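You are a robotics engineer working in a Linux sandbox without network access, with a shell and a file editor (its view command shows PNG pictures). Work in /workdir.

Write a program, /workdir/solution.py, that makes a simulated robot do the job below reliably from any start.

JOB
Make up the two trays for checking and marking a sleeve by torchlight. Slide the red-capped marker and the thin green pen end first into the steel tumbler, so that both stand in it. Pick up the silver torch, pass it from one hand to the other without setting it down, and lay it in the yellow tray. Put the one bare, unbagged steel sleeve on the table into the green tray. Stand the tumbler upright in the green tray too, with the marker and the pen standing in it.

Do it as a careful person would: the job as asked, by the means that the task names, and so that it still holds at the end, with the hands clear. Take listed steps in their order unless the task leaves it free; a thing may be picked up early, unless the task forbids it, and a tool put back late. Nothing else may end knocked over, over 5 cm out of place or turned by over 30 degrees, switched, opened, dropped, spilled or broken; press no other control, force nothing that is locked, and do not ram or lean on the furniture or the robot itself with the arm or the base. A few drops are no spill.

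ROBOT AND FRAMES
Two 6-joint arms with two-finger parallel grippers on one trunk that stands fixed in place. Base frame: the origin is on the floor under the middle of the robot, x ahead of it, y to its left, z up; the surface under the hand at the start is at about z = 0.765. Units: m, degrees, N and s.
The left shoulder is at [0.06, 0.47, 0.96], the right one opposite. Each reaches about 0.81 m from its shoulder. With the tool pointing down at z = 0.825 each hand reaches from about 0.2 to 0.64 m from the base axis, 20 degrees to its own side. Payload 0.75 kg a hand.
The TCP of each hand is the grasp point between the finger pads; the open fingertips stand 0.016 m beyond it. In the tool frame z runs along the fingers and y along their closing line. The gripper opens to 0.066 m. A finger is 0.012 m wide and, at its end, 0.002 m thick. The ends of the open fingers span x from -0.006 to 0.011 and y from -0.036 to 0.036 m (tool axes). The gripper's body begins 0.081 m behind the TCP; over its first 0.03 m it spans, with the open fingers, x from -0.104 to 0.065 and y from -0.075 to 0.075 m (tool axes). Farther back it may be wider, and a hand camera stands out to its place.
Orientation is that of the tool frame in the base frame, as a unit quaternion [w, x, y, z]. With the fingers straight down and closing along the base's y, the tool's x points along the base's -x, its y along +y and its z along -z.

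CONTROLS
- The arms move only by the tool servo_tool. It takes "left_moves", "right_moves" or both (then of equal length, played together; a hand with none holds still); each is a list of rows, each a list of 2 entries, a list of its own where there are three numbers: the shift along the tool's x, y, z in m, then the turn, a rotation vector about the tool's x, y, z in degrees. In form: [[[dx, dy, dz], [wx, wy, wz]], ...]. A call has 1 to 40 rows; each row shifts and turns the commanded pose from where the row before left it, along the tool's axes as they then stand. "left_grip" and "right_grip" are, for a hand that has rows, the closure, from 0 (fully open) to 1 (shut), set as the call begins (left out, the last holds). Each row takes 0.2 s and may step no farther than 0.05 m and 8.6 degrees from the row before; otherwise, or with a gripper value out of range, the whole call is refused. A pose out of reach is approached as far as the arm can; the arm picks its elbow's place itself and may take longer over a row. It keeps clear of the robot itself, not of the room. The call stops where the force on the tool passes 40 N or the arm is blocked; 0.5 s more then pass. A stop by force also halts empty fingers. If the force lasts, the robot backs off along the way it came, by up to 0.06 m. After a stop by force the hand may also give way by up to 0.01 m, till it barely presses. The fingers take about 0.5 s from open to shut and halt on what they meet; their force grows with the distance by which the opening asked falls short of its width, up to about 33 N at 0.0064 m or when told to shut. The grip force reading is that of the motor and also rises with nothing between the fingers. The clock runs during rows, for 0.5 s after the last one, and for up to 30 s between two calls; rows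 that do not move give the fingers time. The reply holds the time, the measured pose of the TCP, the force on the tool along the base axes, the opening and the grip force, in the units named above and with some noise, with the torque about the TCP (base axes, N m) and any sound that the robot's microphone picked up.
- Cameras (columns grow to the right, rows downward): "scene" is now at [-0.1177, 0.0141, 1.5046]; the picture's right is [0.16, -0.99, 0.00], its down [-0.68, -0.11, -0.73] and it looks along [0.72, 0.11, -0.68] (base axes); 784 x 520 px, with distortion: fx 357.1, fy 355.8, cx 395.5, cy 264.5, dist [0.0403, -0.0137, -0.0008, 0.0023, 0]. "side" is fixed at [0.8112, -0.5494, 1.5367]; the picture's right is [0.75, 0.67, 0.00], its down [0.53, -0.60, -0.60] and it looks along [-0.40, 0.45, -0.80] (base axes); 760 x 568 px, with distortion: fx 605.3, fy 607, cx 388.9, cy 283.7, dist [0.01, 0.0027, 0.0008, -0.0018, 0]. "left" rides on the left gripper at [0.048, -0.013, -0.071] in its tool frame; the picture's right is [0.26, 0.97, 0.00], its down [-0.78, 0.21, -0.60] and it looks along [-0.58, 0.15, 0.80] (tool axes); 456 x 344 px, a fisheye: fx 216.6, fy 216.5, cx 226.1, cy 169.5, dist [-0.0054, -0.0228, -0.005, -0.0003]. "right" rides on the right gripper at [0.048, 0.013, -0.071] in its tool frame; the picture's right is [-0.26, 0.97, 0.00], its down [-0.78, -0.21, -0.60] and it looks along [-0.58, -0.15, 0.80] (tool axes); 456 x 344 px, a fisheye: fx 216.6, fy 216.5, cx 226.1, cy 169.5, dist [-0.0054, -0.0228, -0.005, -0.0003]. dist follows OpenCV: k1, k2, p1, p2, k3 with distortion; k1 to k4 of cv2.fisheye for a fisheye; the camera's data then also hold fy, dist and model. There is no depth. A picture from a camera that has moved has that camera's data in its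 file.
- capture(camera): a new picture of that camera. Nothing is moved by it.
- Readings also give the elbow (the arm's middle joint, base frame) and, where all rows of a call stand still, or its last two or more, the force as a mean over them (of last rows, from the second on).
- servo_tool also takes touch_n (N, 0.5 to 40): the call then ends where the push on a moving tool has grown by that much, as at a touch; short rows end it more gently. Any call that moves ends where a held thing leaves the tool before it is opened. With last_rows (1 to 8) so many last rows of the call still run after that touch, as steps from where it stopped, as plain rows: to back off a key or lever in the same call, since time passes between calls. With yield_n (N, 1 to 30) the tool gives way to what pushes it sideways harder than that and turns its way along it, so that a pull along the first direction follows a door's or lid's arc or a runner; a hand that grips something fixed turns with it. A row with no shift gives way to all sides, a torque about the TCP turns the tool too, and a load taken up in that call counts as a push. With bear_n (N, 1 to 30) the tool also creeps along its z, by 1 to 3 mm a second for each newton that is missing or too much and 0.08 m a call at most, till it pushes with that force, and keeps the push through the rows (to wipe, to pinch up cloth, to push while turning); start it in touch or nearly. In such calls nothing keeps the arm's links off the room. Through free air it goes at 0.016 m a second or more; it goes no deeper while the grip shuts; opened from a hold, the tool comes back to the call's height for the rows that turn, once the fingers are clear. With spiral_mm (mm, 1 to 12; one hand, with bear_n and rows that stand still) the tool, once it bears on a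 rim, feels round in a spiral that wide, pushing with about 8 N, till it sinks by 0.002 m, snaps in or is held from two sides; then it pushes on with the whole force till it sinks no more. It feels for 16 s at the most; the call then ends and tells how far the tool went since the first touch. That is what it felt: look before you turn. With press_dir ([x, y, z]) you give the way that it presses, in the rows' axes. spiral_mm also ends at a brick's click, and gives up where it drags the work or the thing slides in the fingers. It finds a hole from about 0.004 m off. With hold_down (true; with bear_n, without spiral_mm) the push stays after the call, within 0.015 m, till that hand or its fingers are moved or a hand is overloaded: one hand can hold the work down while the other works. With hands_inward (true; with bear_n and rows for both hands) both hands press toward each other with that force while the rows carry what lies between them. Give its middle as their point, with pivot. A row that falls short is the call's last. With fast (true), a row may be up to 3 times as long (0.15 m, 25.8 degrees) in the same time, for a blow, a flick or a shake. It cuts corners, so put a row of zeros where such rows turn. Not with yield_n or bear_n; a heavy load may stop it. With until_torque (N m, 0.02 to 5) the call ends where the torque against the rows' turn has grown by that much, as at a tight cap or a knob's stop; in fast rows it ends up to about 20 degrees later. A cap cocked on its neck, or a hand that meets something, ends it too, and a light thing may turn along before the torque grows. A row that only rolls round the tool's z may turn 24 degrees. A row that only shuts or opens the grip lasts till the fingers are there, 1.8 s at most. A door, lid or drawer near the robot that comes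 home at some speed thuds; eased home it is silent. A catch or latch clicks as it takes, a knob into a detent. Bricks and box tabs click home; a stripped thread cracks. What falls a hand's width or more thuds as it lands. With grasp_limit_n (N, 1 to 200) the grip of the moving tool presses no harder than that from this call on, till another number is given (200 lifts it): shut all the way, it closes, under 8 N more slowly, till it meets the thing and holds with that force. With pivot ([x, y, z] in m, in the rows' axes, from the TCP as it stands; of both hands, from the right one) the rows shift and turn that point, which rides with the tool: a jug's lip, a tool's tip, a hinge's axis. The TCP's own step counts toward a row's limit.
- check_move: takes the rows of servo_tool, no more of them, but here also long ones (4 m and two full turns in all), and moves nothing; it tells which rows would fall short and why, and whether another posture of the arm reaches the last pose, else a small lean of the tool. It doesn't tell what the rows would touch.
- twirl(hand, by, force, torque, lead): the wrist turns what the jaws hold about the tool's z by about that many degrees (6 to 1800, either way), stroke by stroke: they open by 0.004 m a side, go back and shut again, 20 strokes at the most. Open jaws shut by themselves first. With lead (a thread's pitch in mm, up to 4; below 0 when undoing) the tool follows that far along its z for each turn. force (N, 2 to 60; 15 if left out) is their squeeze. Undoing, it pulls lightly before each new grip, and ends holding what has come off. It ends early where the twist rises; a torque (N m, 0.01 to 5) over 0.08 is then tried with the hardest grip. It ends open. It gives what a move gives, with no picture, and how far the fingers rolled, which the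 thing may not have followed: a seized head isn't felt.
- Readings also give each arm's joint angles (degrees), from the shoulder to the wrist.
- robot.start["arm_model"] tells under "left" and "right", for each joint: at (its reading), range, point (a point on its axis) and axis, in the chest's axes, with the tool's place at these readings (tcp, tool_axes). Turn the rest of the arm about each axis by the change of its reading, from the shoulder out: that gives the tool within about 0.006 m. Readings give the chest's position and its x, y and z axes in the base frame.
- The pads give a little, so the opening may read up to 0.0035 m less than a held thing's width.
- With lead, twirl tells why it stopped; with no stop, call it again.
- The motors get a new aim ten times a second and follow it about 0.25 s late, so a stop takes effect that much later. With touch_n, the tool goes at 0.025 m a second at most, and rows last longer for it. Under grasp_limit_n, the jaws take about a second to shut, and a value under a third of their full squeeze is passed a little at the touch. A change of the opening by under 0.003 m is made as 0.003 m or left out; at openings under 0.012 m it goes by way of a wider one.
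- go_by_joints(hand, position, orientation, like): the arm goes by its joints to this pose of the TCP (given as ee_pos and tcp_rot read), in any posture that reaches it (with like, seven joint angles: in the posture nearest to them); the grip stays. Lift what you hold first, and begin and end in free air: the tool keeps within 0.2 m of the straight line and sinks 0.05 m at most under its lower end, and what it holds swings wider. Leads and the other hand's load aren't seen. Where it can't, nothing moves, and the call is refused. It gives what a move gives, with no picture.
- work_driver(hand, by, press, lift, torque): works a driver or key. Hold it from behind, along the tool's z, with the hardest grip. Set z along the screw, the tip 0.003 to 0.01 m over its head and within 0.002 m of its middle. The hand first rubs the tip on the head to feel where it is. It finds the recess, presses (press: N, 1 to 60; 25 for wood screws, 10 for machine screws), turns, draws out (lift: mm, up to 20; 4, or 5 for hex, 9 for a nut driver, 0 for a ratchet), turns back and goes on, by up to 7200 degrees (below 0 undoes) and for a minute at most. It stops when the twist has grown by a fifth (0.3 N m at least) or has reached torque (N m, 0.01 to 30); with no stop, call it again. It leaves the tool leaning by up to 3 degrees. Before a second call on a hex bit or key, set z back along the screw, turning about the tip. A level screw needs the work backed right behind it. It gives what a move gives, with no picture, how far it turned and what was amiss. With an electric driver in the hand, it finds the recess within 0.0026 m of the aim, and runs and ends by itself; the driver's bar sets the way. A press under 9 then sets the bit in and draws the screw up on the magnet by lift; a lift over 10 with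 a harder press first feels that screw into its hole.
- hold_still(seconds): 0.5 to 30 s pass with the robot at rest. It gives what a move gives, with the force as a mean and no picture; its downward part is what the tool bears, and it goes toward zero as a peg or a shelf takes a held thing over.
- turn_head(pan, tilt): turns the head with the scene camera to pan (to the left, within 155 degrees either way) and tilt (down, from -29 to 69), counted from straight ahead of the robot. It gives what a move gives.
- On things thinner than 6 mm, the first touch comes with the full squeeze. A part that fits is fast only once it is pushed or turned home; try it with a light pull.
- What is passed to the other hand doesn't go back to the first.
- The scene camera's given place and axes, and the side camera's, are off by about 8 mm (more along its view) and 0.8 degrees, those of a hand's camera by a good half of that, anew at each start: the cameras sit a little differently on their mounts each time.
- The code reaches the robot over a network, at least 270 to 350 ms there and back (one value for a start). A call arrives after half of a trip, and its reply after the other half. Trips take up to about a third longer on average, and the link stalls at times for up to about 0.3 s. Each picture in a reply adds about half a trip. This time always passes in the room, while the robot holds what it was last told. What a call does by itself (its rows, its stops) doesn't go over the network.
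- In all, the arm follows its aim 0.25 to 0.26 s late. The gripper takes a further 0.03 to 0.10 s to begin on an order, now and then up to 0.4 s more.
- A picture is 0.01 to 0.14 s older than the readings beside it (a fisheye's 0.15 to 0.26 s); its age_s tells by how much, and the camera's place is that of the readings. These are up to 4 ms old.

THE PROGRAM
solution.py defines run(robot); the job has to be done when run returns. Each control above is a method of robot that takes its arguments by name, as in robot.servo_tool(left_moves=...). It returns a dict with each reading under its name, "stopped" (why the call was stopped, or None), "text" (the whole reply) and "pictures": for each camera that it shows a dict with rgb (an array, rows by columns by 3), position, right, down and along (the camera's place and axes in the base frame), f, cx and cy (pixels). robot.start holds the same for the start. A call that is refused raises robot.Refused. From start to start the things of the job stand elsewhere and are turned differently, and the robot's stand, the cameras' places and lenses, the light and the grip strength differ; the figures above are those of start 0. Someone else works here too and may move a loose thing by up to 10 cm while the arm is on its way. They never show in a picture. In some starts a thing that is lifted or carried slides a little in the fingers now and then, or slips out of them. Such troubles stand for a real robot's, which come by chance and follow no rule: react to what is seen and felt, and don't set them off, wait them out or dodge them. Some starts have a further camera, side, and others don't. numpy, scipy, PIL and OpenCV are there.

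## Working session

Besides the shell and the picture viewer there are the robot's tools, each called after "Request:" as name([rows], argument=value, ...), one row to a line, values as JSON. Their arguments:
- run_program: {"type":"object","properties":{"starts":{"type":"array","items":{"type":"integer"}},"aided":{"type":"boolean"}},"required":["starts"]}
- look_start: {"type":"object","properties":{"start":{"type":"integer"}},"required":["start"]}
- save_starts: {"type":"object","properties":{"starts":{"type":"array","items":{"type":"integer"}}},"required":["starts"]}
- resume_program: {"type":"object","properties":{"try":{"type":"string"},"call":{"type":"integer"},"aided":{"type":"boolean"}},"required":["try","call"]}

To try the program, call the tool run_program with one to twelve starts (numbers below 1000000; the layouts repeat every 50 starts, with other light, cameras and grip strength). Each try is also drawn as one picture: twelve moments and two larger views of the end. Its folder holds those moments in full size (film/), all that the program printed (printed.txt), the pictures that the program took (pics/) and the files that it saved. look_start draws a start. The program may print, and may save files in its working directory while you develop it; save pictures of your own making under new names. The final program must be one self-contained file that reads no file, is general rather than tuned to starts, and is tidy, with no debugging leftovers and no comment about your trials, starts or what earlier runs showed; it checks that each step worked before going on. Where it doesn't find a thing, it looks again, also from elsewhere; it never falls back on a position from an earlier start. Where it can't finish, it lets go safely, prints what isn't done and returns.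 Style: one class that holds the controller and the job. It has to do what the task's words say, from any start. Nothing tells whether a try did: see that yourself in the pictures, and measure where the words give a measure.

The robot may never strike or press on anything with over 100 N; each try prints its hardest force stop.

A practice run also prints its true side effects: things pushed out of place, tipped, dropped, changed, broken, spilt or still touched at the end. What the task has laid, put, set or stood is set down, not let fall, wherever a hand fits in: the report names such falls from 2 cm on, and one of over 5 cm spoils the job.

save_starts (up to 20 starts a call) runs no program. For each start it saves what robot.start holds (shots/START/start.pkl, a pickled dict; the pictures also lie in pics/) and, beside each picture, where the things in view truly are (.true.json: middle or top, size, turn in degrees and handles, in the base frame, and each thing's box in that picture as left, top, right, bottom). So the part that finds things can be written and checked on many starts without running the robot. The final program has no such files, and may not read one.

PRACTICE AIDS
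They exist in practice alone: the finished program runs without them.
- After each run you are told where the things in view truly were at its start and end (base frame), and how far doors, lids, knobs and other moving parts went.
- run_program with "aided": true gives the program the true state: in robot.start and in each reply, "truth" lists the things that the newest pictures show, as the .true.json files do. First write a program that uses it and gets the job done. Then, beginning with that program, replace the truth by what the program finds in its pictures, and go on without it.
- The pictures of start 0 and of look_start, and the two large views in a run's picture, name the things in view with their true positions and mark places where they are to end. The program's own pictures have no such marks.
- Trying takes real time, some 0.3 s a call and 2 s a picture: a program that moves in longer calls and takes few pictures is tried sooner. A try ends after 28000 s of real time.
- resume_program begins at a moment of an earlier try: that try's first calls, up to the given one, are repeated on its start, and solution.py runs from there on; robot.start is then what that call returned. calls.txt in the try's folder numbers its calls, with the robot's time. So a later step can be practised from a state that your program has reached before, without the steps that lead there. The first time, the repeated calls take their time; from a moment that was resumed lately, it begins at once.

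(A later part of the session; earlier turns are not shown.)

```bash
cd /workdir; wc -l src/*.py; sed -n 1,420p src/e_job.py
```

```text
    94 src/a_base.py
   204 src/b_shapes.py
   226 src/c_vision.py
   214 src/d_arms.py
  1016 src/e_job.py
    86 src/z_dev.py
  1840 total


# --------------------------------------------------------------------- job

GOALS = {"marker": "tumbler", "pen": "tumbler", "torch": "yellow tray", "sleeve": "green tray", "tumbler": "green tray"}
MIDDLE, ANYWHERE, OTHER_HAND = "middle of the table", "nearest free place", "other hand"
STEPS_A_THING = 20
PARKED = {hand: pose(SHOULDER[hand] + (0.22, 0, 0.10), DOWN) for hand in HANDS}
HEAD_VIEWS = ((0, 48), (-25, 52), (25, 52))
WORK_X, WORK_Y, STORE_X = (0.285, 0.76), (-0.8, 0.8), 0.67
PLATFORM_X, PLATFORM_Z = 0.18, 0.84
# Standard deviations of twists: the error of the head's camera; that of a hand at its usual place,
# which comes from offsets of the joints; the rest of it, which wanders with the posture.
HEAD_ERROR = np.r_[0.008, 0.008, 0.008, [1.0 * DEG] * 3]
HAND_ERROR = np.r_[0.0022, 0.0022, 0.0022, [2.8 * DEG] * 3]
HAND_DRIFT = np.r_[0.003, 0.003, 0.003, [0.7 * DEG] * 3]
MOUNT_ERROR = np.r_[0.0045, 0.0035, 0.0045, [0.4 * DEG] * 3]
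MODEL_ERROR = np.r_[0.001, 0.001, 0.001, [1.2 * DEG] * 3]


class Setback(Exception):
    """A move or a step did not work; it may on another go."""


class Job:
    """The controller of both arms, what it knows of the table, and the steps of the job."""

    def __init__(self, robot):
        self.robot, self.reading = robot, robot.start
        self.lag = {hand: (LAG_RISING + LAG_FALLING) / 2 for hand in HANDS}
        self.mount, self.last_posture = {}, {hand: self.posture(hand) for hand in HANDS}
        # The filter's state: the head's error twist, each arm's joint offsets and error twist,
        # and each thing's x, y and yaw.
        doubts = {"scene": np.diag(HEAD_ERROR), **dict.fromkeys(SHAPES, np.eye(3))}
        for hand in HANDS:
            usual = sway(hand, joints(hand, pose(SHOULDER[hand] + (0.43, 0, -0.01), DOWN)))
            doubts[hand] = block_diag(np.linalg.solve(usual, np.diag(HAND_ERROR)), np.diag(HAND_DRIFT))
        ends = np.cumsum([len(doubt) for doubt in doubts.values()])
        self.part = {name: np.arange(end - len(doubts[name]), end) for name, end in zip(doubts, ends)}
        self.state = np.zeros(ends[-1])
        self.cov = block_diag(*(doubt @ doubt.T for doubt in doubts.values()))
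        self.resting = set()    # things whose place on the table or in a tray is known
        self.held = {}          # thing: its hand, its pose in the tool's frame, the opening that frees it, its goals
        self.standing = {}      # pen: its pose in the tumbler's frame
        self.evidence = {name: np.zeros(len(STANCES[name])) for name in PENS}
        self.blocked = {name: [] for name in GOALS}    # places on a thing where the fingers met something else
        self.missed = {name: [] for name in SHAPES}    # places where a close look did not find a thing
        self.relayed, self.checked = set(), set()      # things set down half way; things seen at their goal
        self.regrasped = set()                         # things let go again because they sat badly in the fingers
        self.tipped, self.torch_taker = False, None

    # ------------------------------------------------------- what is where

    def read_pose(self, hand):
        w, *xyz = self.reading[f"{hand}_tcp_rot"]
        return pose(self.reading[f"{hand}_ee_pos"], Rotation.from_quat([*xyz, w]).as_matrix())

    def posture(self, hand):
        return joints(hand, self.read_pose(hand))

    def reached(self, hand, angles):
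        """Where the tool truly is when the joints read these angles, as far as the errors are known."""
        offsets, twist = self.state[self.part[hand]].reshape(2, 6)
        return twisted(forward(hand, angles + offsets), twist)

    def angles(self, hand, poses):
        """The readings of the joints at which the tool truly has these poses."""
        offsets, twist = self.state[self.part[hand]].reshape(2, 6)
        return joints(hand, twisted(poses, -twist)) - offsets

    def tool(self, hand):
        return self.reached(hand, self.posture(hand))

    def opening(self, hand):
        return self.reading[f"{hand}_grip_width"]

    def load(self, hand):
        return next((name for name, hold in self.held.items() if hold.hand == hand), None)

    def is_tipped(self, name):
        return name == "tumbler" and self.tipped

    def form(self, name):
        return TIPPED_TUMBLER if self.is_tipped(name) else SHAPES[name]

    def known(self):
        placed = {*self.resting, *self.held}
        return [name for name in SHAPES if name in placed or name in self.standing and "tumbler" in placed]

    def tray_under(self, point):
        return next((tray for tray in TRAYS if tray in self.resting
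                     and (abs(carry(inverse(self.pose_of(tray)), point[None])[0, :2]) < TRAY_FOOT).all()), None)

    def pose_of(self, name):
        if name in self.held:
            return self.tool(self.held[name].hand) @ self.held[name].pose
        if name in self.standing:
            return self.pose_of("tumbler") @ self.standing[name]
        x, y, yaw = self.state[self.part[name]]
        raised = name not in TRAYS and self.tray_under(vec(x, y, TABLE)) is not None
        return resting(self.form(name), x, y, yaw, TABLE + TRAY_FLOOR * raised)

    def skin(self, name):
        """Points on a thing and on all that stands in it, in its own frame."""
        contents = [carry(at, SHAPES[pen].skin) for pen, at in self.standing.items() if name == "tumbler"]
        return np.vstack([SHAPES[name].skin, *contents])

    def note_resting(self, name, at, doubt):
        """Start a thing's place afresh, within doubt metres of that pose."""
        if name == "tumbler":
            self.tipped = bool(at[2, 2] < 0.5)
            self.standing = {} if self.tipped else self.standing
        part, heading = self.part[name], at[:2, 2 if self.form(name).period == 360 else 0]
        self.state[part] = *at[:2, 3], np.arctan2(heading[1], heading[0])
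        self.cov[part], self.cov[:, part] = 0, 0
        self.cov[part, part] = np.array([doubt, doubt, 10 * doubt]) ** 2
        self.resting.add(name)

    def note_dropped(self, hand):
        """What the hand held has slipped out: it is expected under where it was."""
        name = self.load(hand)
        if name:
            self.note_resting(name, self.pose_of(name), 0.005)
            del self.held[name]
            self.stir()

    def note_missed(self, name):
        """A close look has not found a thing at its place."""
        if name in self.resting:
            self.missed[name].append(self.pose_of(name)[:3, 3])
            self.resting.remove(name)

    def is_in(self, name, goal):
        """Whether all of a thing that is lower than the rim of that tray or tumbler is inside it."""
        skin = carry(inverse(self.pose_of(goal)) @ self.pose_of(name), SHAPES[name].skin)
        low = skin[skin[:, 2] < SHAPES[goal].walls[-1, 0] - 0.01, :2]
        return bool(np.all(abs(low) < np.add(TRAY_RIM, 0.003) if goal in TRAYS else np.hypot(*low.T) < 0.042))

    def is_done(self, name):
        goal = GOALS[name]
        if name in PENS:
            return name in self.standing
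        if self.is_tipped(name) or not ({name, goal} <= self.resting and self.is_in(name, goal)):
            return False
        if name == "sleeve":
            leaves_room = abs((inverse(self.pose_of(goal)) @ self.pose_of(name))[0, 3]) > 0.02
            return leaves_room or self.is_done("tumbler")
        return name != "torch" or self.torch_taker is not None

    # ------------------------------------------------------------- looking

    def calibrate(self, hand):
        """Find how the hand's camera sits on its mount from where it sees the open fingers."""
        view = analyse(self.robot.start["pictures"][hand])
        view.pose = inverse(self.read_pose(hand)) @ view.pose
        fingers = fit(view, OPEN_FINGERS, np.eye(4), np.diag(MOUNT_ERROR))
        self.mount[hand] = inverse(fingers.pose) @ view.pose if fingers.score > 0.6 else view.pose

    def drift(self, hand):
        """Forget as much of a hand's error twist as its arm has moved."""
        posture, part = self.posture(hand), self.part[hand][6:]
        kept = np.exp(-0.005 - np.linalg.norm((posture - self.last_posture[hand]) * (1, 1, 1, 0.5, 0.5, 0.3)) / 3)
        self.state[part] *= kept
        self.cov[part] *= kept
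        self.cov[:, part] *= kept
        self.cov[part, part] += (1 - kept ** 2) * HAND_DRIFT ** 2
        self.last_posture[hand] = posture

    def aim(self, view):
        """Give the view its camera's pose, as far as the errors are known."""
        if view.camera in HANDS:
            view.pose = self.tool(view.camera) @ self.mount[view.camera]
        else:
            view.pose = twisted(camera_pose(view.lens), self.state[self.part["scene"]])

    def link(self, view, carrier, point):
        """The twist of a point that rides with the head or a hand, for each change of the filter's state."""
        link, part = np.zeros((6, len(self.state))), self.part[carrier]
        link[:, part[-6:]] = np.eye(6)
        if carrier in HANDS:
            link[:, part[:6]] = sway(carrier, self.posture(carrier) + self.state[part[:6]])
        origin = self.tool(carrier) if carrier in HANDS else view.pose
        link[:3] += np.cross(link[3:].T, point - origin[:3, 3]).T
        return link

    def uncover(self, view, name, searching=False):
        """Mark the part of the view in which neither hands nor nearer things hide this thing.
        A search leaves out all other things but the trays; that for the green pen, the green tray too."""
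        def away(thing):
            return np.linalg.norm(carry(self.pose_of(thing), SHAPES[thing].skin).mean(0) - view.pose[:3, 3])

        placed = {*self.resting, *self.held}
        view.free = view.clear.copy()
        for thing in placed - {name, *TRAYS}:
            if searching or away(thing) < away(name) + 0.1 * (name in TRAYS):
                hide(view, carry(self.pose_of(thing), self.skin(thing) if thing in self.held else SHAPES[thing].skin))
        if searching and name in self.standing:
            hide(view, carry(self.pose_of("tumbler"), np.vstack([0.06 * circle(12) + z * UP for z in (0.1, 0.145)])))
        if name == "pen" and name not in self.held and "green tray" in placed:
            hide(view, carry(self.pose_of("green tray"), SHAPES["green tray"].skin))

    def take_view(self, camera):
        view = analyse(self.robot.capture(camera=camera)["pictures"][camera])
        view.camera = camera
        for hand in HANDS:
            self.drift(hand)
        self.aim(view)
        for hand in HANDS:
            for side, sections in itertools.product((-1, 1), (np.s_[:32], np.s_[28:])):
                hide(view, carry(self.tool(hand), finger_points(side, self.opening(hand))[sections]))
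            if hand != camera:
                hide(view, carry(self.tool(hand), HAND_BODY))
        view.clear = view.free
        return view

    def sight(self, view, name, leeway=1.0, least=0.5):
        """Fit a thing near its known place, at rest or in the other hand, and let the filter learn from it."""
        at, form, hold = self.pose_of(name), self.form(name), self.held.get(name)
        link = -self.link(view, view.camera, at[:3, 3])
        if hold:
            link += self.link(view, hold.hand, at[:3, 3])
        else:
            link[[0, 1, 5], self.part[name]] = 1
        depth = 0.012 * (at[:3, 3] - view.pose[:3, 3])
        doubt = link @ self.cov @ link.T + np.diag(((2.5 if hold else 1) * MODEL_ERROR) ** 2)
        doubt[:3, :3] += np.outer(depth, depth)
        found = fit(view, form, at, leeway * np.linalg.cholesky(doubt).T, 0.25 if hold else least)
        if found.score < form.sure or found.strain > 4.5:
            return False
        gain = self.cov @ link.T @ np.linalg.inv(np.eye(6) + found.info @ doubt)
        self.state += gain @ found.pull
        self.cov -= gain @ found.info @ link @ self.cov
        self.cov = (self.cov + self.cov.T) / 2
        self.aim(view)
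        return True

    def best_fit(self, view, name, form):
        """The best sure fit of a shape on the table, as far as the view shows it well, or only around the
        thing's known place; or None. The steel things beyond STORE_X are stock."""
        step, farthest = 0.008 + 0.004 * (name in TRAYS), STORE_X if name in ("sleeve", "tumbler") else WORK_X[1]
        x, y = grid(np.arange(WORK_X[0], farthest, step), np.arange(*WORK_Y, step))
        points = vec(x, y, TABLE + 0.012)
        near = np.linalg.norm(points - view.pose[:3, 3], axis=1) < (0.42 if view.camera in HANDS else 1.3)
        if name in self.resting:
            near &= np.linalg.norm((points - self.pose_of(name)[:3, 3])[:, :2], axis=1) < 0.13
        near &= promising(view, form, points)
        yaws = np.arange(0, form.period, 12) * DEG if form.period else self.state[self.part[name][2:]]
        place, yaw = grid(np.flatnonzero(near), yaws)
        least = 0.85 if name == "tumbler" else 0.65
        fits = search(view, form, resting(form, x[place], y[place], yaw), step, least) if near.any() else []
        for found, missed in itertools.product(fits, self.missed[name]):
            found.score -= 0.08 * (np.linalg.norm(found.pose[:3, 3] - missed) < 0.035)
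        fits = [found for found in fits
                if found.share > least - 0.1 and found.score > form.sure and found.pose[0, 3] > WORK_X[0]]
        return max(fits, key=lambda found: found.score, default=None)

    def discover(self, view, name):
        """Search the view for a thing. A tumbler that does not stand near its known place may lie there."""
        self.uncover(view, name, searching=True)
        found = self.best_fit(view, name, SHAPES[name] if name == "tumbler" and self.standing else SHAPES[name].sought)
        if not found and name == "tumbler" and name in self.resting and (self.tipped or view.camera not in HANDS):
            found = self.best_fit(view, name, TIPPED_TUMBLER.sought)
        if not found:
            return False
        self.standing.pop(name, None)
        self.note_resting(name, found.pose, 0.02)
        return self.sight(view, name, 0.1)

    def fit_held(self, view, name, seat, play, least):
        """Fit a held thing near that seat in the tool's frame, with that play about the tool's origin."""
        tool = self.tool(self.held[name].hand)
        spread = np.kron(np.eye(2), tool[:3, :3].T) * np.reshape(play, (6, 1))
        spread[:, :3] += np.cross(spread[:, 3:], tool[:3, :3] @ seat[:3, 3])
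        found = fit(view, self.form(name), tool @ seat, spread, least)
        return Record(seat=inverse(tool) @ found.pose, score=found.score * (found.strain < 4.5), strain=found.strain)

    def sight_held(self, view, name):
        """Fit a thing in the fingers. It may have slid or swung there; if by much, that has to show clearly."""
        hold, least = self.held[name], max(0.9 * self.share(view, name), 0.25)
        settled, slipped = (self.fit_held(view, name, hold.seat, play, least) for play in hold.grasps.play)
        sure = SHAPES[name].sure if name in PENS else 0.3
        slipped.score -= 0.08 + (0.05 if settled.score > sure else 0.015) * slipped.strain ** 2
        found = max(settled, slipped, key=lambda found: found.score)
        hold.seen = found.score > sure
        if hold.seen:
            hold.pose = found.seat
        return hold.seen

    def has_swung(self, name):
        """Look with the head whether a rod has swung about the pads, too far for the camera of its hand."""
        hold, view = self.held[name], self.take_view("scene")
        seats = pose(0 * UP, about_y(np.arange(10) * 36 * DEG)) @ hold.seat
        fits = [self.fit_held(view, name, seat, SWING_PLAY, 0.7) for seat in seats]
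        found = max(fits, key=lambda found: found.score)
        swung = found.score > max(fits[0].score + 0.05, SHAPES[name].sought.sure)
        if swung:
            hold.pose = found.seat
        return swung

    def sight_standing(self, view, name):
        """Weigh the stances of a pen in the tumbler, by what shows above the rim and through the mouth.
        Gives whether the pen shows there."""
        tumbler = self.pose_of("tumbler")
        points, places, votes = stripe_votes(view, name, tumbler @ STANCES[name])
        points, eye = carry(inverse(tumbler), points), carry(inverse(tumbler), view.pose[None, :3, 3])[0]
        part = (TUMBLER_HEIGHT - points[..., 2:]) / np.maximum(eye[2] - points[..., 2:], 1e-3)
        shown = (part[..., 0] < 0) | (np.linalg.norm((points + part * (eye - points))[..., :2], axis=-1) < 0.033)
        view.free = view.clear.copy()
        if name == "pen" and "marker" in self.standing:
            hide(view, carry(self.pose_of("marker"), SHAPES["marker"].skin), 1)
        score = (votes * shown * sample(view.free, places)).sum(1)
        stands = score.max() > STANDS[name] * (0.6 if name in self.standing else 1)
        if stands or name in self.standing:
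            self.evidence[name] = np.maximum(self.evidence[name] - self.evidence[name].max(), -2.5) + score
            upturned = STANCES[name][:, 2, 2] * self.standing.get(name, 0 * DOWN)[2, 2] < 0
            self.standing[name] = STANCES[name][(self.evidence[name] - 4 * upturned).argmax()]
        return stands

    def stir(self):
        """The pens in the tumbler may have been moved: earlier views count for little."""
        self.evidence = {name: 0.3 * evidence for name, evidence in self.evidence.items()}

    def look(self, camera, *wanted):
        """Take a picture and better the places of all that it shows. Gives the names of what is seen."""
        view, seen, missing = self.take_view(camera), set(), []
        for name, hold in self.held.items():
            self.uncover(view, name)
            if self.sight_held(view, name) if hold.hand == camera else name in wanted and self.sight(view, name):
                seen.add(name)
        for name in SHAPES:
            if name in self.resting:
                if name in wanted:
                    self.cov[self.part[name], self.part[name]] += np.array([0.003, 0.003, 0.03]) ** 2
                self.uncover(view, name)
                share = self.share(view, name)
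                if share > 0.35 and self.sight(view, name):
                    seen.add(name)
                elif share > 0.8 or name in wanted:
                    missing.append(name)
            elif name in wanted and name not in (*self.held, *PENS):
                missing.append(name)
        seen.update([name for name in missing if self.discover(view, name)])
        for name in PENS:
            if name not in (*self.resting, *self.held):
                stands = "tumbler" in seen and not self.tipped and self.sight_standing(view, name)
                if name in wanted and self.discover(view, name) or stands:
                    seen.add(name)
        return seen

    def share(self, view, name):
        at = self.pose_of(name)
        if view.camera in HANDS and np.linalg.norm(at[:3, 3] - view.pose[:3, 3]) > 0.42:
            return 0
        return agreement(view, self.form(name), at[None])[1][0]

    def last_look(self, name, goal):
        """See once more how a thing sits in the fingers. Gives whether its goal is in place or out of sight."""
        view = self.take_view(self.held[name].hand)
        self.uncover(view, name)
        if not self.sight_held(view, name):
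            raise Setback(f"the {name} is not seen in the fingers")
        self.uncover(view, goal)
        return self.share(view, goal) < 0.25 or self.sight(view, goal, least=0.25)

    def inspect(self, hand, name, near, *also):
        """Look at a thing from a pose that differs from near no more than a good view needs, and
        from a second one if it or the things also wanted do not show. Gives the names of what is seen."""
        lens, load, steps = self.robot.start["pictures"][hand], self.load(hand), np.arange(-3, 4) * 0.04
        pitches = (-20, -10, 0, 10, 20) if load == "tumbler" else (-20, 0, 20, 40)
        x, y, z, pitch = grid(steps, steps, steps[1:-1], DEG * np.array(pitches))
        poses = shifted(near, vec(x, y, z)) @ pose(0 * UP, about_y(pitch))
        blank = Record(lens=lens, pose=self.mount[hand], free=lens_mask(lens))
        for side in (-1, 1):
            hide(blank, finger_points(side, self.opening(hand)), 8)
        if load:
            hide(blank, carry(self.held[load].pose, self.skin(load)), 8)
        eyes, at = poses @ self.mount[hand], self.pose_of(name)
        points, bearings = carry(inverse(eyes) @ at, self.skin(name)), unit((eyes - at)[:, :2, 3])
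        hidden = 1 - sample(blank.free, pixels(lens, points)).mean(1)
        far = np.maximum(np.linalg.norm(points.mean(1), axis=1) - 0.27, 0)
        arm = joint_cost(self.angles(hand, poses))
        costs = 8 * np.sqrt(x * x + y * y + z * z) + 1.2 * abs(pitch) + 10 * far
        costs += 0.3 * arm + IMPOSSIBLE * (arm > IMPOSSIBLE)
        if load and name in TRAYS:
            costs += 2 * hidden + 10 * np.maximum(hidden - 0.4, 0) + 15 * np.maximum(z, 0)
        else:
            costs += 6 * hidden
        seen = set()
        for _ in range(2):
            best, _ = cheapest(costs, lambda some: self.passing_cost(hand, poses[some]), 40)
            if best is None or {name, *also} <= seen:
                break
            self.travel(hand, poses[best])
            seen |= self.look(hand, name, *also)
            costs += 4 * (np.linalg.norm((poses - poses[best])[:, :3, 3], axis=1) < 0.09)
            costs += 2 * (bearings @ bearings[best] > 0.85)
        return seen

    def overlook(self, name):
        """Look down on the place of a thing with the nearer hand. Gives the names of what is seen."""
        place = self.pose_of(name)[:3, 3]
        hand = "left" if place[1] > 0 else "right"
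        x, y, _ = place - SHOULDER[hand]
        axes = about_z(np.arctan2(y, x))
        self.park(other(hand))
        near = pose(SHOULDER[hand] + axes @ (min(np.hypot(x, y) - 0.06, 0.46), 0, 0), axes @ DOWN)
        return self.inspect(hand, "tumbler" if name in self.standing else name, near, name)

    def look_round(self, names, pan, tilt):
        """Look with the head, past the parked hands. Gives the names of what is seen."""
        for hand in HANDS:
            self.park(hand)
        if np.abs(np.subtract(self.reading["head pan, tilt"], (pan, tilt))).max() > 1:
            self.reading = self.robot.turn_head(pan=pan, tilt=tilt)
            self.cov[self.part["scene"], self.part["scene"]] += (HEAD_ERROR / 2) ** 2
        return self.look("scene", *names)

    def locate(self, *names):
        """See where these things are: with the head; with a hand where they were; then all over
        the table with the head and the hands. Gives the set of those that are not found.
```

```bash
cd /workdir; sed -n 420,800p src/e_job.py
```

```text
        the table with the head and the hands. Gives the set of those that are not found.
        While the tumbler lies tipped, pens are not sought: they may be in it."""
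        lost = set(names) - self.look_round(names, *HEAD_VIEWS[0])
        lost -= {*PENS} if self.tipped else set()
        for name in self.known():
            if name in lost:
                lost -= self.overlook(name)
        self.resting -= lost
        for pan, tilt in HEAD_VIEWS:
            if lost:
                lost -= self.look_round(lost, pan, tilt)
        for hand, swing in itertools.product(HANDS, (55, 25, -5)):
            if lost:
                self.park(other(hand))
                axes = about_z(swing * DEG * (1 if hand == "right" else -1))
                self.travel(hand, pose(SHOULDER[hand] + axes @ (0.38, 0, 0.05), axes @ DOWN))
                lost -= self.look(hand, *lost)
        return lost

    # -------------------------------------------------------------- moving

    def room(self, hand, points, skip):
        """The least distance from each set of points to the other hand and to the things not skipped."""
        room = np.full(points.shape[:-1], 0.05)
        low, high = points.reshape(-1, 3).min(0) - 0.16, points.reshape(-1, 3).max(0) + 0.16
        for name in self.known():
            at = self.pose_of(name)
            if name not in skip and not (name in self.standing and "tumbler" in skip) \
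                    and (low < at[:3, 3]).all() and (at[:3, 3] < high).all():
                room = np.minimum(room, distance(name, at, points) + 0.004 * (name in self.standing))
        partner = self.tool(other(hand))
        if (low - 0.1 < partner[:3, 3]).all() and (partner[:3, 3] < high + 0.1).all():
            tree = cKDTree(carry(partner, hand_points(self.opening(other(hand)))))
            room = np.minimum(room, tree.query(points, distance_upper_bound=0.06)[0] - 0.005)
        return room.min(-1)

    def hand_room(self, hand, poses, gap, skip=()):
        """The room around the hand at these poses; its fingertips may touch the table."""
        local = hand_points(gap)
        points = carry(poses, local)
        height = points[..., 2] - TABLE + np.maximum(0.013 - 0.6 * (TIP_Z - local[..., 2]), 0)
        platform = np.maximum(points[..., 0] - PLATFORM_X, points[..., 2] - PLATFORM_Z)
        room = np.minimum(self.room(hand, points, skip), np.minimum(height, platform).min(-1))
        for pen in self.standing if "tumbler" in {*self.known()} - {*skip} else ():
            room = np.minimum(room, body_distance(carry(inverse(poses) @ self.pose_of(pen), PEN_AXIS)).min(-1) - 0.004)
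        return room

    def passing_cost(self, hand, poses):
        """The cost of bringing the hand, as it is and with its load, through these poses.
        Wherever pens might lean out of the tumbler, or the torch might swing, is better kept clear too."""
        name, points = self.load(hand), carry(poses, hand_points(self.opening(hand)))
        room = self.hand_room(hand, poses, self.opening(hand), [name])
        if name:
            load = carry(poses @ self.held[name].pose, self.skin(name))
            room = np.minimum.reduce([room, self.room(hand, load, [name]), load[..., 2].min(-1) - TABLE])
            points = np.concatenate([points, load], -2)
        cost = pinch_cost(room, 0.03)
        if name == "torch":
            cost = cost + 0.25 * pinch_cost(self.room(hand, carry(poses, TORCH_SWING), [name]), 0.02)
        if self.standing and "tumbler" in self.resting:
            x, y, z = np.moveaxis(points - self.pose_of("tumbler")[:3, 3], -1, 0)
            cost = cost + 2 * np.clip(1 - np.maximum(np.hypot(x, y) - 0.052, z - 0.14).min(-1) / 0.015, 0, 1)
        return cost

    def reach_cost(self, hand, stations, load=None):
        """The cost for the arm of passing each row of tool poses in turn. The sleeve is heavy for a stretched arm."""
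        angles = self.angles(hand, stations)
        burden = (load == "sleeve") * np.clip((64 - angles[..., 2] / DEG) / 3, 0, 4) ** 2
        return (joint_cost(angles) + burden).max(-1) + 2 * (np.diff(angles, axis=-2)[..., 3:] ** 2).sum((-1, -2))

    def command(self, hand, aims, gap=None):
        """Send the rows that lead the commanded pose through these joint angles."""
        rows = np.stack(row_steps(forward(hand, aims)), 1).round(6).tolist()
        grip = {} if gap is None else {f"{hand}_grip": float(np.clip(1 - gap / WIDEST, 0, 1))}
        for first in range(0, len(rows), 40):
            try:
                self.reading = self.robot.servo_tool(**{f"{hand}_moves": rows[first:first + 40]}, **grip)
            except self.robot.Refused as refusal:
                raise Setback(f"a move of the {hand} hand was refused: {refusal}") from refusal
            if self.reading["stopped"]:
                self.lag[hand] = (LAG_RISING + LAG_FALLING) / 2
                if "left the tool" in self.reading["stopped"]:
                    self.note_dropped(hand)
                raise Setback(f"the {hand} hand was {self.reading['stopped']}")

    def set_grip(self, hand, gap):
        self.command(hand, np.tile(self.posture(hand), (2, 1)), gap)

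    def follow(self, hand, via, pace, gap=None):
        """Move through these joint angles, easing in and out, by pace metres a row at most.
        Each joint's command leads it by its lag. Gives the last command."""
        path = between(np.vstack([self.posture(hand), via]), np.linspace(0, 1, 300))
        aims = [path[0] - self.lag[hand]]
        for angles, step in zip(path[1:], np.diff(path, axis=0)):
            settled = np.where(step > 0, LAG_RISING, LAG_FALLING)
            self.lag[hand] = settled + (self.lag[hand] - settled) * np.exp(-abs(step) / (0.06 * DEG))
            aims.append(angles - self.lag[hand])
        shifts, turns = row_steps(forward(hand, np.array(aims)))
        rows = np.maximum(np.linalg.norm(shifts, axis=1) / pace, np.linalg.norm(turns, axis=1) / 7.5)
        marks = np.r_[0, np.cumsum(rows)]
        eased = marks[-1] * (1 - np.cos(np.linspace(0, np.pi, int(marks[-1] * np.pi / 2) + 3))) / 2
        self.command(hand, between(np.array(aims), eased, marks), gap)
        return aims[-1]

    def slide(self, hand, goal, pace=0.015, gap=None):
        """Move the tool to a pose along a straight line."""
        start = self.tool(hand)
        twist = np.r_[goal[:3, 3] - start[:3, 3], turn_of(goal[:3, :3] @ start[:3, :3].T)]
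        via = self.angles(hand, twisted(start, np.linspace(0, 1, 11)[:, None] * twist))
        if np.abs(np.diff(via, axis=0)).max() > 25 * DEG:
            raise Setback(f"the {hand} wrist cannot follow the line")
        return self.follow(hand, via[1:], pace, gap)

    def press(self, hand, goal, way, beyond, pace):
        """Slide to a pose and that far beyond it along the way, then take the push off again.
        Gives how far short of the pose the tool has stayed."""
        aimed = self.slide(hand, shifted(goal, beyond * way), pace)
        short = (goal - self.tool(hand))[:3, 3] @ way
        self.command(hand, np.linspace(aimed, self.posture(hand) - self.lag[hand], 4))
        return short

    def travel(self, hand, goal, gap=None):
        """Move the tool to a pose through free air, rising no higher than it takes to keep clear."""
        ends = np.stack([self.tool(hand), goal])
        upward = UP + 0.3 * unit((SHOULDER[hand] - ends[:, :3, 3]) * (1, 1, 0))
        routes = []
        for top in (0, 0.86, 0.89, 0.92, 0.95, 0.98, 1.02, 1.06):
            raised = shifted(ends, np.maximum(top - ends[:, 2, 3], 0)[:, None] * upward)
            via = self.angles(hand, np.stack([ends[0], *raised, ends[1]]))
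            path = between(via, np.r_[np.linspace(0, 1, 6), np.linspace(1, 2, 30), np.linspace(2, 3, 6)] / 3)
            poses = self.reached(hand, path)
            steps = np.linalg.norm(np.diff(poses[:, :3, 3], axis=0), axis=1) + 0.03 * abs(np.diff(path, axis=0)).max(1)
            cost = steps @ (1 + 4 * self.passing_cost(hand, poses[1:])) + 0.03 * joint_cost(via).sum()
            routes.append((cost, top, via))
        self.follow(hand, min(routes)[2][1:], 0.03 if self.load(hand) else 0.04, gap)

    def park(self, hand):
        if not self.is_parked(hand):
            self.travel(hand, PARKED[hand])
        if not self.load(hand) and self.opening(hand) < WIDEST - 0.004:
            self.set_grip(hand, WIDEST)

    def is_parked(self, hand):
        return alike(self.tool(hand), PARKED[hand], 0.05, 30 * DEG)

    def draw_in(self, hand):
        """Park from the start, before the table is known: in towards the shoulder first, then round."""
        start, parked = self.posture(hand), joints(hand, PARKED[hand])
        self.follow(hand, [np.r_[start[0], parked[1:5], start[5]], parked], 0.04, WIDEST)

    # ------------------------------------------------------------ planning

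    def targets_in_tumbler(self, name):
        """Poses in which a pen may be let go in the tumbler. It goes in where there is most room;
        the first leans outwards enough to sink against the rim, and so leaves room for the second."""
        tumbler = self.pose_of("tumbler")
        entries = np.vstack([0 * UP, *(radius * circle(16) for radius in (0.007, 0.014, 0.020))])
        ways = 0.4 * entries + 0.15 * UP
        paths = carry(tumbler, 0.75 * entries[:, None] + np.linspace(0.33, 1, 12)[:, None] * ways[:, None])
        rooms = [distance(thing, self.pose_of(thing), paths).min(1) for thing in ("tumbler", *self.standing)]
        best = np.min(rooms, 0).argmax()
        leans = (4, 9, 13, 17) if self.standing else (9, 12, 16)
        towards, lean, end = grid(np.arange(24) * 15 * DEG, DEG * np.array(leans), (-1, 1))
        foot, rise = 0.75 * entries[best], tumbler[:3, :3] @ ways[best]
        cost = (0.3 if self.standing else 1.2) * (1 - np.cos(towards + self.state[self.part["tumbler"][2]]))
        if not self.standing:
            foot = vec(np.cos(towards), np.sin(towards), 0) * (0.019 - 0.093 * np.tan(lean))[:, None]
            rise, cost = 0.115 * UP, cost + 10 * (lean - lean.min())
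        return Record(poses=tumbler @ in_tumbler(name, foot, towards, lean, end), cost=cost, rise=rise)

    def targets_in_middle(self, name):
        """Poses on the free table that both hands reach. A tipped tumbler is stood up there; failing that,
        it is laid with its mouth towards the robot, from where it can be."""
        x, y, yaw, lying = grid(np.arange(0.38, 0.52, 0.025), np.arange(-6, 7) * 0.025, np.arange(12) * 30 * DEG,
                                np.arange(1 + self.is_tipped(name)))
        poses = np.where(lying[:, None, None], resting(self.form(name), x, y, yaw), resting(SHAPES[name], x, y, yaw))
        points = carry(poses, SHAPES[name].skin)
        cost = 25 * (np.hypot(x - SHOULDER["left"][0], abs(y) + SHOULDER["left"][1]) - 0.56)
        for thing in self.resting - {name}:
            margin = 0.11 if thing == "tumbler" else 0.05
            cost += pinch_cost(distance(thing, self.pose_of(thing), points).min(1), margin)
        cost += IMPOSSIBLE * np.array([self.tray_under(at[:3, 3]) is not None for at in poses])
        best = np.argsort(cost + IMPOSSIBLE * lying * (np.cos(yaw) > -0.8))[:240]
        onward = self.onward_cost(name, poses[best]) if name in PENS and "tumbler" in self.resting else 8 * lying[best]
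        return Record(poses=poses[best], cost=cost[best] + onward, rise=0.055 * UP)

    def targets(self, name, goal):
        """Poses in which a thing may be set down at a goal, their costs, and the way up from them."""
        form, rise = SHAPES[name], 0.055 * UP
        if goal == "tumbler":
            return self.targets_in_tumbler(name)
        if goal == MIDDLE:
            return self.targets_in_middle(name)
        if name == "torch":
            aside, yaw, roll = grid((-0.02, -0.01, 0, 0.01, 0.02), (0, np.pi), np.arange(48) * 7.5 * DEG)
            poses = resting(form, 0, aside, yaw, TRAY_FLOOR) @ pose(0 * UP, about_z(roll))
            return Record(poses=self.pose_of(goal) @ poses, cost=15 * abs(aside), rise=rise)
        side, shift, yaw = grid((-1, 1), (0, 0.009) if name == "tumbler" else (0,), np.arange(24) * 15 * DEG)
        along, cost = side * (0.042 + shift), 150 * shift
        if name == "sleeve":
            far_end = carry(self.pose_of(goal), vec(-along, 0, 0))
            reach = np.min([np.linalg.norm((far_end - at)[:, :2], axis=1) for at in SHOULDER.values()], 0)
            cost = 20 * np.maximum(reach - 0.55, 0)
        return Record(poses=self.pose_of(goal) @ resting(form, along, 0, yaw, TRAY_FLOOR), cost=cost, rise=rise)

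    def onward_cost(self, name, poses):
        """The least cost for an arm of taking a thing from each of these poses to its goal."""
        grasps, targets = GRASPS[name], self.targets(name, GOALS[name])
        ends = poses[:, None] @ grasps.poses
        stations = np.stack([backed(ends, 0.07), ends], 2)
        costs = [self.reach_cost(hand, stations) + self.put_costs(hand, name, targets, grasps.poses)[0].min(1)
                 for hand in HANDS]
        return np.minimum(np.min(grasps.cost + costs, (0, 2)), 8)

    def put_costs(self, hand, name, targets, grips):
        """The arm's cost for each grip (rows) at each target (columns), and the tool's poses there."""
        tools = targets.poses @ grips[:, None]
        costs = np.full(tools.shape[:2], IMPOSSIBLE)
        upright = tools[..., 2, 2] < (-0.7 if name == "torch" else 0)
        ends = tools[upright]
        stations = np.stack([shifted(ends, targets.rise), ends, backed(ends, 0.07)], 1)
        costs[upright] = self.reach_cost(hand, stations, name)
        return costs + targets.cost, tools

    def plan_put(self, hand, name, goal, grips, gaps, grip_costs):
        """The best way to set a thing down with one of these grips, or None."""
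        targets = self.targets(name, goal)
        costs, tools = self.put_costs(hand, name, targets, grips)
        costs += grip_costs[:, None] + self.detour(hand, tools) * (self.load(hand) == name)

        def crowding(some):
            grip, target = np.unravel_index(some, costs.shape)
            ends, rises = tools[grip, target], np.outer((0, 0.2, 0.5, 1), targets.rise)
            stations = np.stack([shifted(ends, rises[1]), ends, backed(ends, 0.02), backed(ends, 0.05)], 1)
            load = carry(shifted(targets.poses[target][:, None], rises), SHAPES[name].skin)
            cost = (pinch_cost(self.hand_room(hand, stations, gaps[grip][:, None], [name]).min(1), 0.012)
                    + pinch_cost(self.room(hand, load, [name]).min(1) + 0.002, 0.012))
            for pen in self.standing if goal == "tumbler" else ():
                axis = carry(inverse(stations[:, :2]) @ self.pose_of(pen), PEN_AXIS)
                cost += 3 * pinch_cost(fingers_distance(axis, 0.012).min((1, 2)) - 0.006, 0.022)
            return cost

        best, cost = cheapest(costs.ravel(), crowding)
        if best is None:
            return None
        grip, target = np.unravel_index(best, costs.shape)
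        return Record(hand=hand, cost=cost, grip=grip, end=tools[grip, target], rise=targets.rise)

    def detour(self, hand, poses):
        """A small cost for being far from the arm's present posture, so that plans stay put."""
        return 0.25 * np.abs(self.angles(hand, poses) - self.posture(hand)).sum(-1)

    def plan_pick(self, hand, name, goal):
        """The best grasp of a thing from which the hand can also set it down at the goal, or None."""
        grasps = TAKE_OVER if name in self.held else RIGHTING if self.is_tipped(name) else GRASPS[name]
        grips = grasps.poses
        if name in self.held:
            facing = inverse(self.held[name].pose)[:2, 2]
            grips = pose(0 * UP, about_z(np.arctan2(facing[1], facing[0]))) @ grips
        ends = self.pose_of(name) @ grips
        stations = np.stack([backed(ends, by) for by in (0.07, 0.05, 0.03, 0.012, 0)] + [shifted(ends, 0.05 * UP)], 1)
        costs = grasps.cost + self.reach_cost(hand, stations, name) + self.detour(hand, ends)
        for place in self.blocked[name]:
            costs += 3 * (np.linalg.norm(grips[:, :3, 3] - place, axis=1) < 0.025)
        for pen, at in self.standing.items() if name == "tumbler" else ():
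            between_pads = carry(grips, FINGER_CORNERS * (1, 0, 1))
            costs += pinch_cost(np.maximum(distance(pen, at, between_pads).min(1), 0), 0.022)
        some = np.flatnonzero(costs < IMPOSSIBLE)
        if len(some):
            costs[some] += pinch_cost(self.hand_room(hand, stations[some, :-1], grasps.gap[some, None]).min(1), 0.012)
        some = np.argsort(costs)[:min(120, (costs < IMPOSSIBLE).sum())]
        if not len(some):
            return None
        put = self.plan_put(hand, name, goal, grips[some], grasps.gap[some], costs[some]) \
            if goal != OTHER_HAND else Record(grip=0, cost=costs[some[0]])
        if put is None:
            return None
        best = some[put.grip]
        return Record(hand=hand, name=name, goal=goal, cost=put.cost, end=ends[best], grip=grips[best],
                      gap=grasps.gap[best], grasps=grasps)

    def plan_carry(self, name, goal, hands):
        """The best pick by any of these hands, or None."""
        plans = [self.plan_pick(hand, name, goal) for hand in hands]
        return min(filter(None, plans), key=lambda plan: plan.cost, default=None)

    def plan_step(self, name):
        """The next pick for a thing: straight to its goal, or, if that is awkward, first to where
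        both hands reach it. For a pen that lies there already, the tumbler is brought nearer. None if there is none."""
        goal, hands, carriers = GOALS[name], HANDS, HANDS
        if name == "torch" and self.torch_taker:
            hands = carriers = [self.torch_taker]
        elif name == "torch":
            goal, hands = OTHER_HAND, ["left" if self.pose_of(name)[1, 3] > self.pose_of(goal)[1, 3] else "right"]
        direct = None if self.is_tipped(name) else self.plan_carry(name, goal, hands)
        if direct and (direct.cost < AWKWARD or name in self.relayed):
            return direct
        if name in PENS and name in self.relayed and "tumbler" not in self.relayed:
            name = "tumbler"
        plan = self.plan_carry(name, MIDDLE, carriers)
        return direct if direct and (plan is None or plan.cost > direct.cost) else plan

    def plan_pass(self, giver):
        """The tool's pose in which the giver best offers the torch: low, level and in the clear."""
        taker, hold = other(giver), self.held["torch"]
        facing = inverse(hold.pose)[:2, 2]
        own_roll = pose(0 * UP, about_z(np.arctan2(facing[1], facing[0])))
        x, y, z, yaw, back, roll = grid((0.36, 0.40, 0.44, 0.48), np.arange(-3, 4) * 0.04, (0.84, 0.88, 0.92, 0.97),
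                                        DEG * np.array([-25, 0, 25]), (0, np.pi), DEG * np.array([-65, -50, 50, 65]))
        poses = pose(vec(x, y, z), about_z(yaw + back) @ about_y(np.pi / 2) @ about_z(roll))
        offers = poses @ inverse(own_roll) @ inverse(hold.pose)
        costs = 12 * (z - 0.84) + self.reach_cost(giver, np.stack([offers, backed(offers, 0.07)], 1))
        some = np.flatnonzero(costs < IMPOSSIBLE)
        takes = poses[some, None] @ TAKE_OVER.poses
        later = self.put_costs(taker, "torch", self.targets("torch", GOALS["torch"]), TAKE_OVER.poses)[0].min(1)
        taking = self.reach_cost(taker, np.stack([backed(takes, 0.07), takes], 2)) + TAKE_OVER.cost + later
        taking[takes[..., 2, 2] > -0.2] = IMPOSSIBLE
        takes = takes[np.arange(len(some)), taking.argmin(1)]

        def crowding(few):
            stations = np.stack([takes[few], backed(takes[few], 0.07)], 1)
            return (pinch_cost(self.hand_room(taker, stations, WIDEST, ["torch"]).min(1), 0.03)
                    + self.passing_cost(giver, offers[some[few]])
                    + pinch_cost(self.hand_room(giver, backed(offers[some[few]], 0.06), WIDEST, ["torch"]), 0.02))

        best, _ = cheapest(costs[some] + taking.min(1), crowding) if len(some) else (None, None)
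        if best is None:
            raise Setback("there is no room to pass the torch")
        return offers[some[best]]

    # --------------------------------------------------------------- steps

    def approach(self, hand, name, goal):
        """Close in on a thing, planning anew after each look, till a close look leaves the grasp as planned.
        Where the looks go on disagreeing about the best grasp, the last one counts."""
        plan = self.plan_pick(hand, name, goal)
        for stand_off in (0.15, 0.065, 0.065, 0.065)[name in self.held:]:
            if plan and name not in self.inspect(hand, name, backed(plan.end, stand_off)):
                self.note_missed(name)
                raise Setback(f"the {name} is not where it was")
            earlier, plan = plan, self.plan_pick(hand, name, goal)
            if plan is None:
                raise Setback(f"the {hand} hand finds no grasp of the {name}")
            if stand_off < 0.1 and alike(earlier.end, plan.end, 0.03, 25 * DEG):
                break
        return plan

    def grasp(self, hand, name, goal):
        """Close the fingers of an empty hand on a thing that is to go to the goal."""
        plan = self.approach(hand, name, goal)
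        if not alike(self.tool(hand), backed(plan.end, 0.06), 0.025, 25 * DEG):
            self.set_grip(hand, plan.gap)
            self.travel(hand, backed(plan.end, 0.07))
        self.slide(hand, backed(plan.end, 0.035), 0.02, plan.gap)
        if self.press(hand, plan.end, plan.end[:3, 2], 0.003 * (name in PENS), 0.01) > 0.008:
            self.blocked[name].append(plan.grip[:3, 3])
            raise Setback(f"the {hand} hand met something before the {name}")
        self.stir()
        self.set_grip(hand, 0)
        least, most = plan.grasps.widths
        if self.opening(hand) > most:
            self.blocked[name].append(plan.grip[:3, 3])
        if not least <= self.opening(hand) <= most:
            raise Setback(f"the {hand} hand closed to {self.opening(hand):.3f} m on the {name}")
        seat = inverse(plan.grip)
        self.held[name] = Record(hand=hand, grasps=plan.grasps, gap=plan.gap, seat=seat, pose=seat, seen=True,
                                 goal=goal, tries=0)
        self.resting.discard(name)
        self.checked.discard(name)

    def feels_load(self, hand):
        hold = self.held.get(self.load(hand))
        return hold and self.opening(hand) >= hold.grasps.widths[0] and self.reading[f"{hand}_grasp_force"] > 5

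    def check_hold(self, name):
        """Feel and look whether a thing is still in the fingers, and how it sits there."""
        hand = self.held[name].hand
        if not self.feels_load(hand):
            raise Setback(f"the {name} is no longer in the {hand} hand")
        self.look(hand)
```

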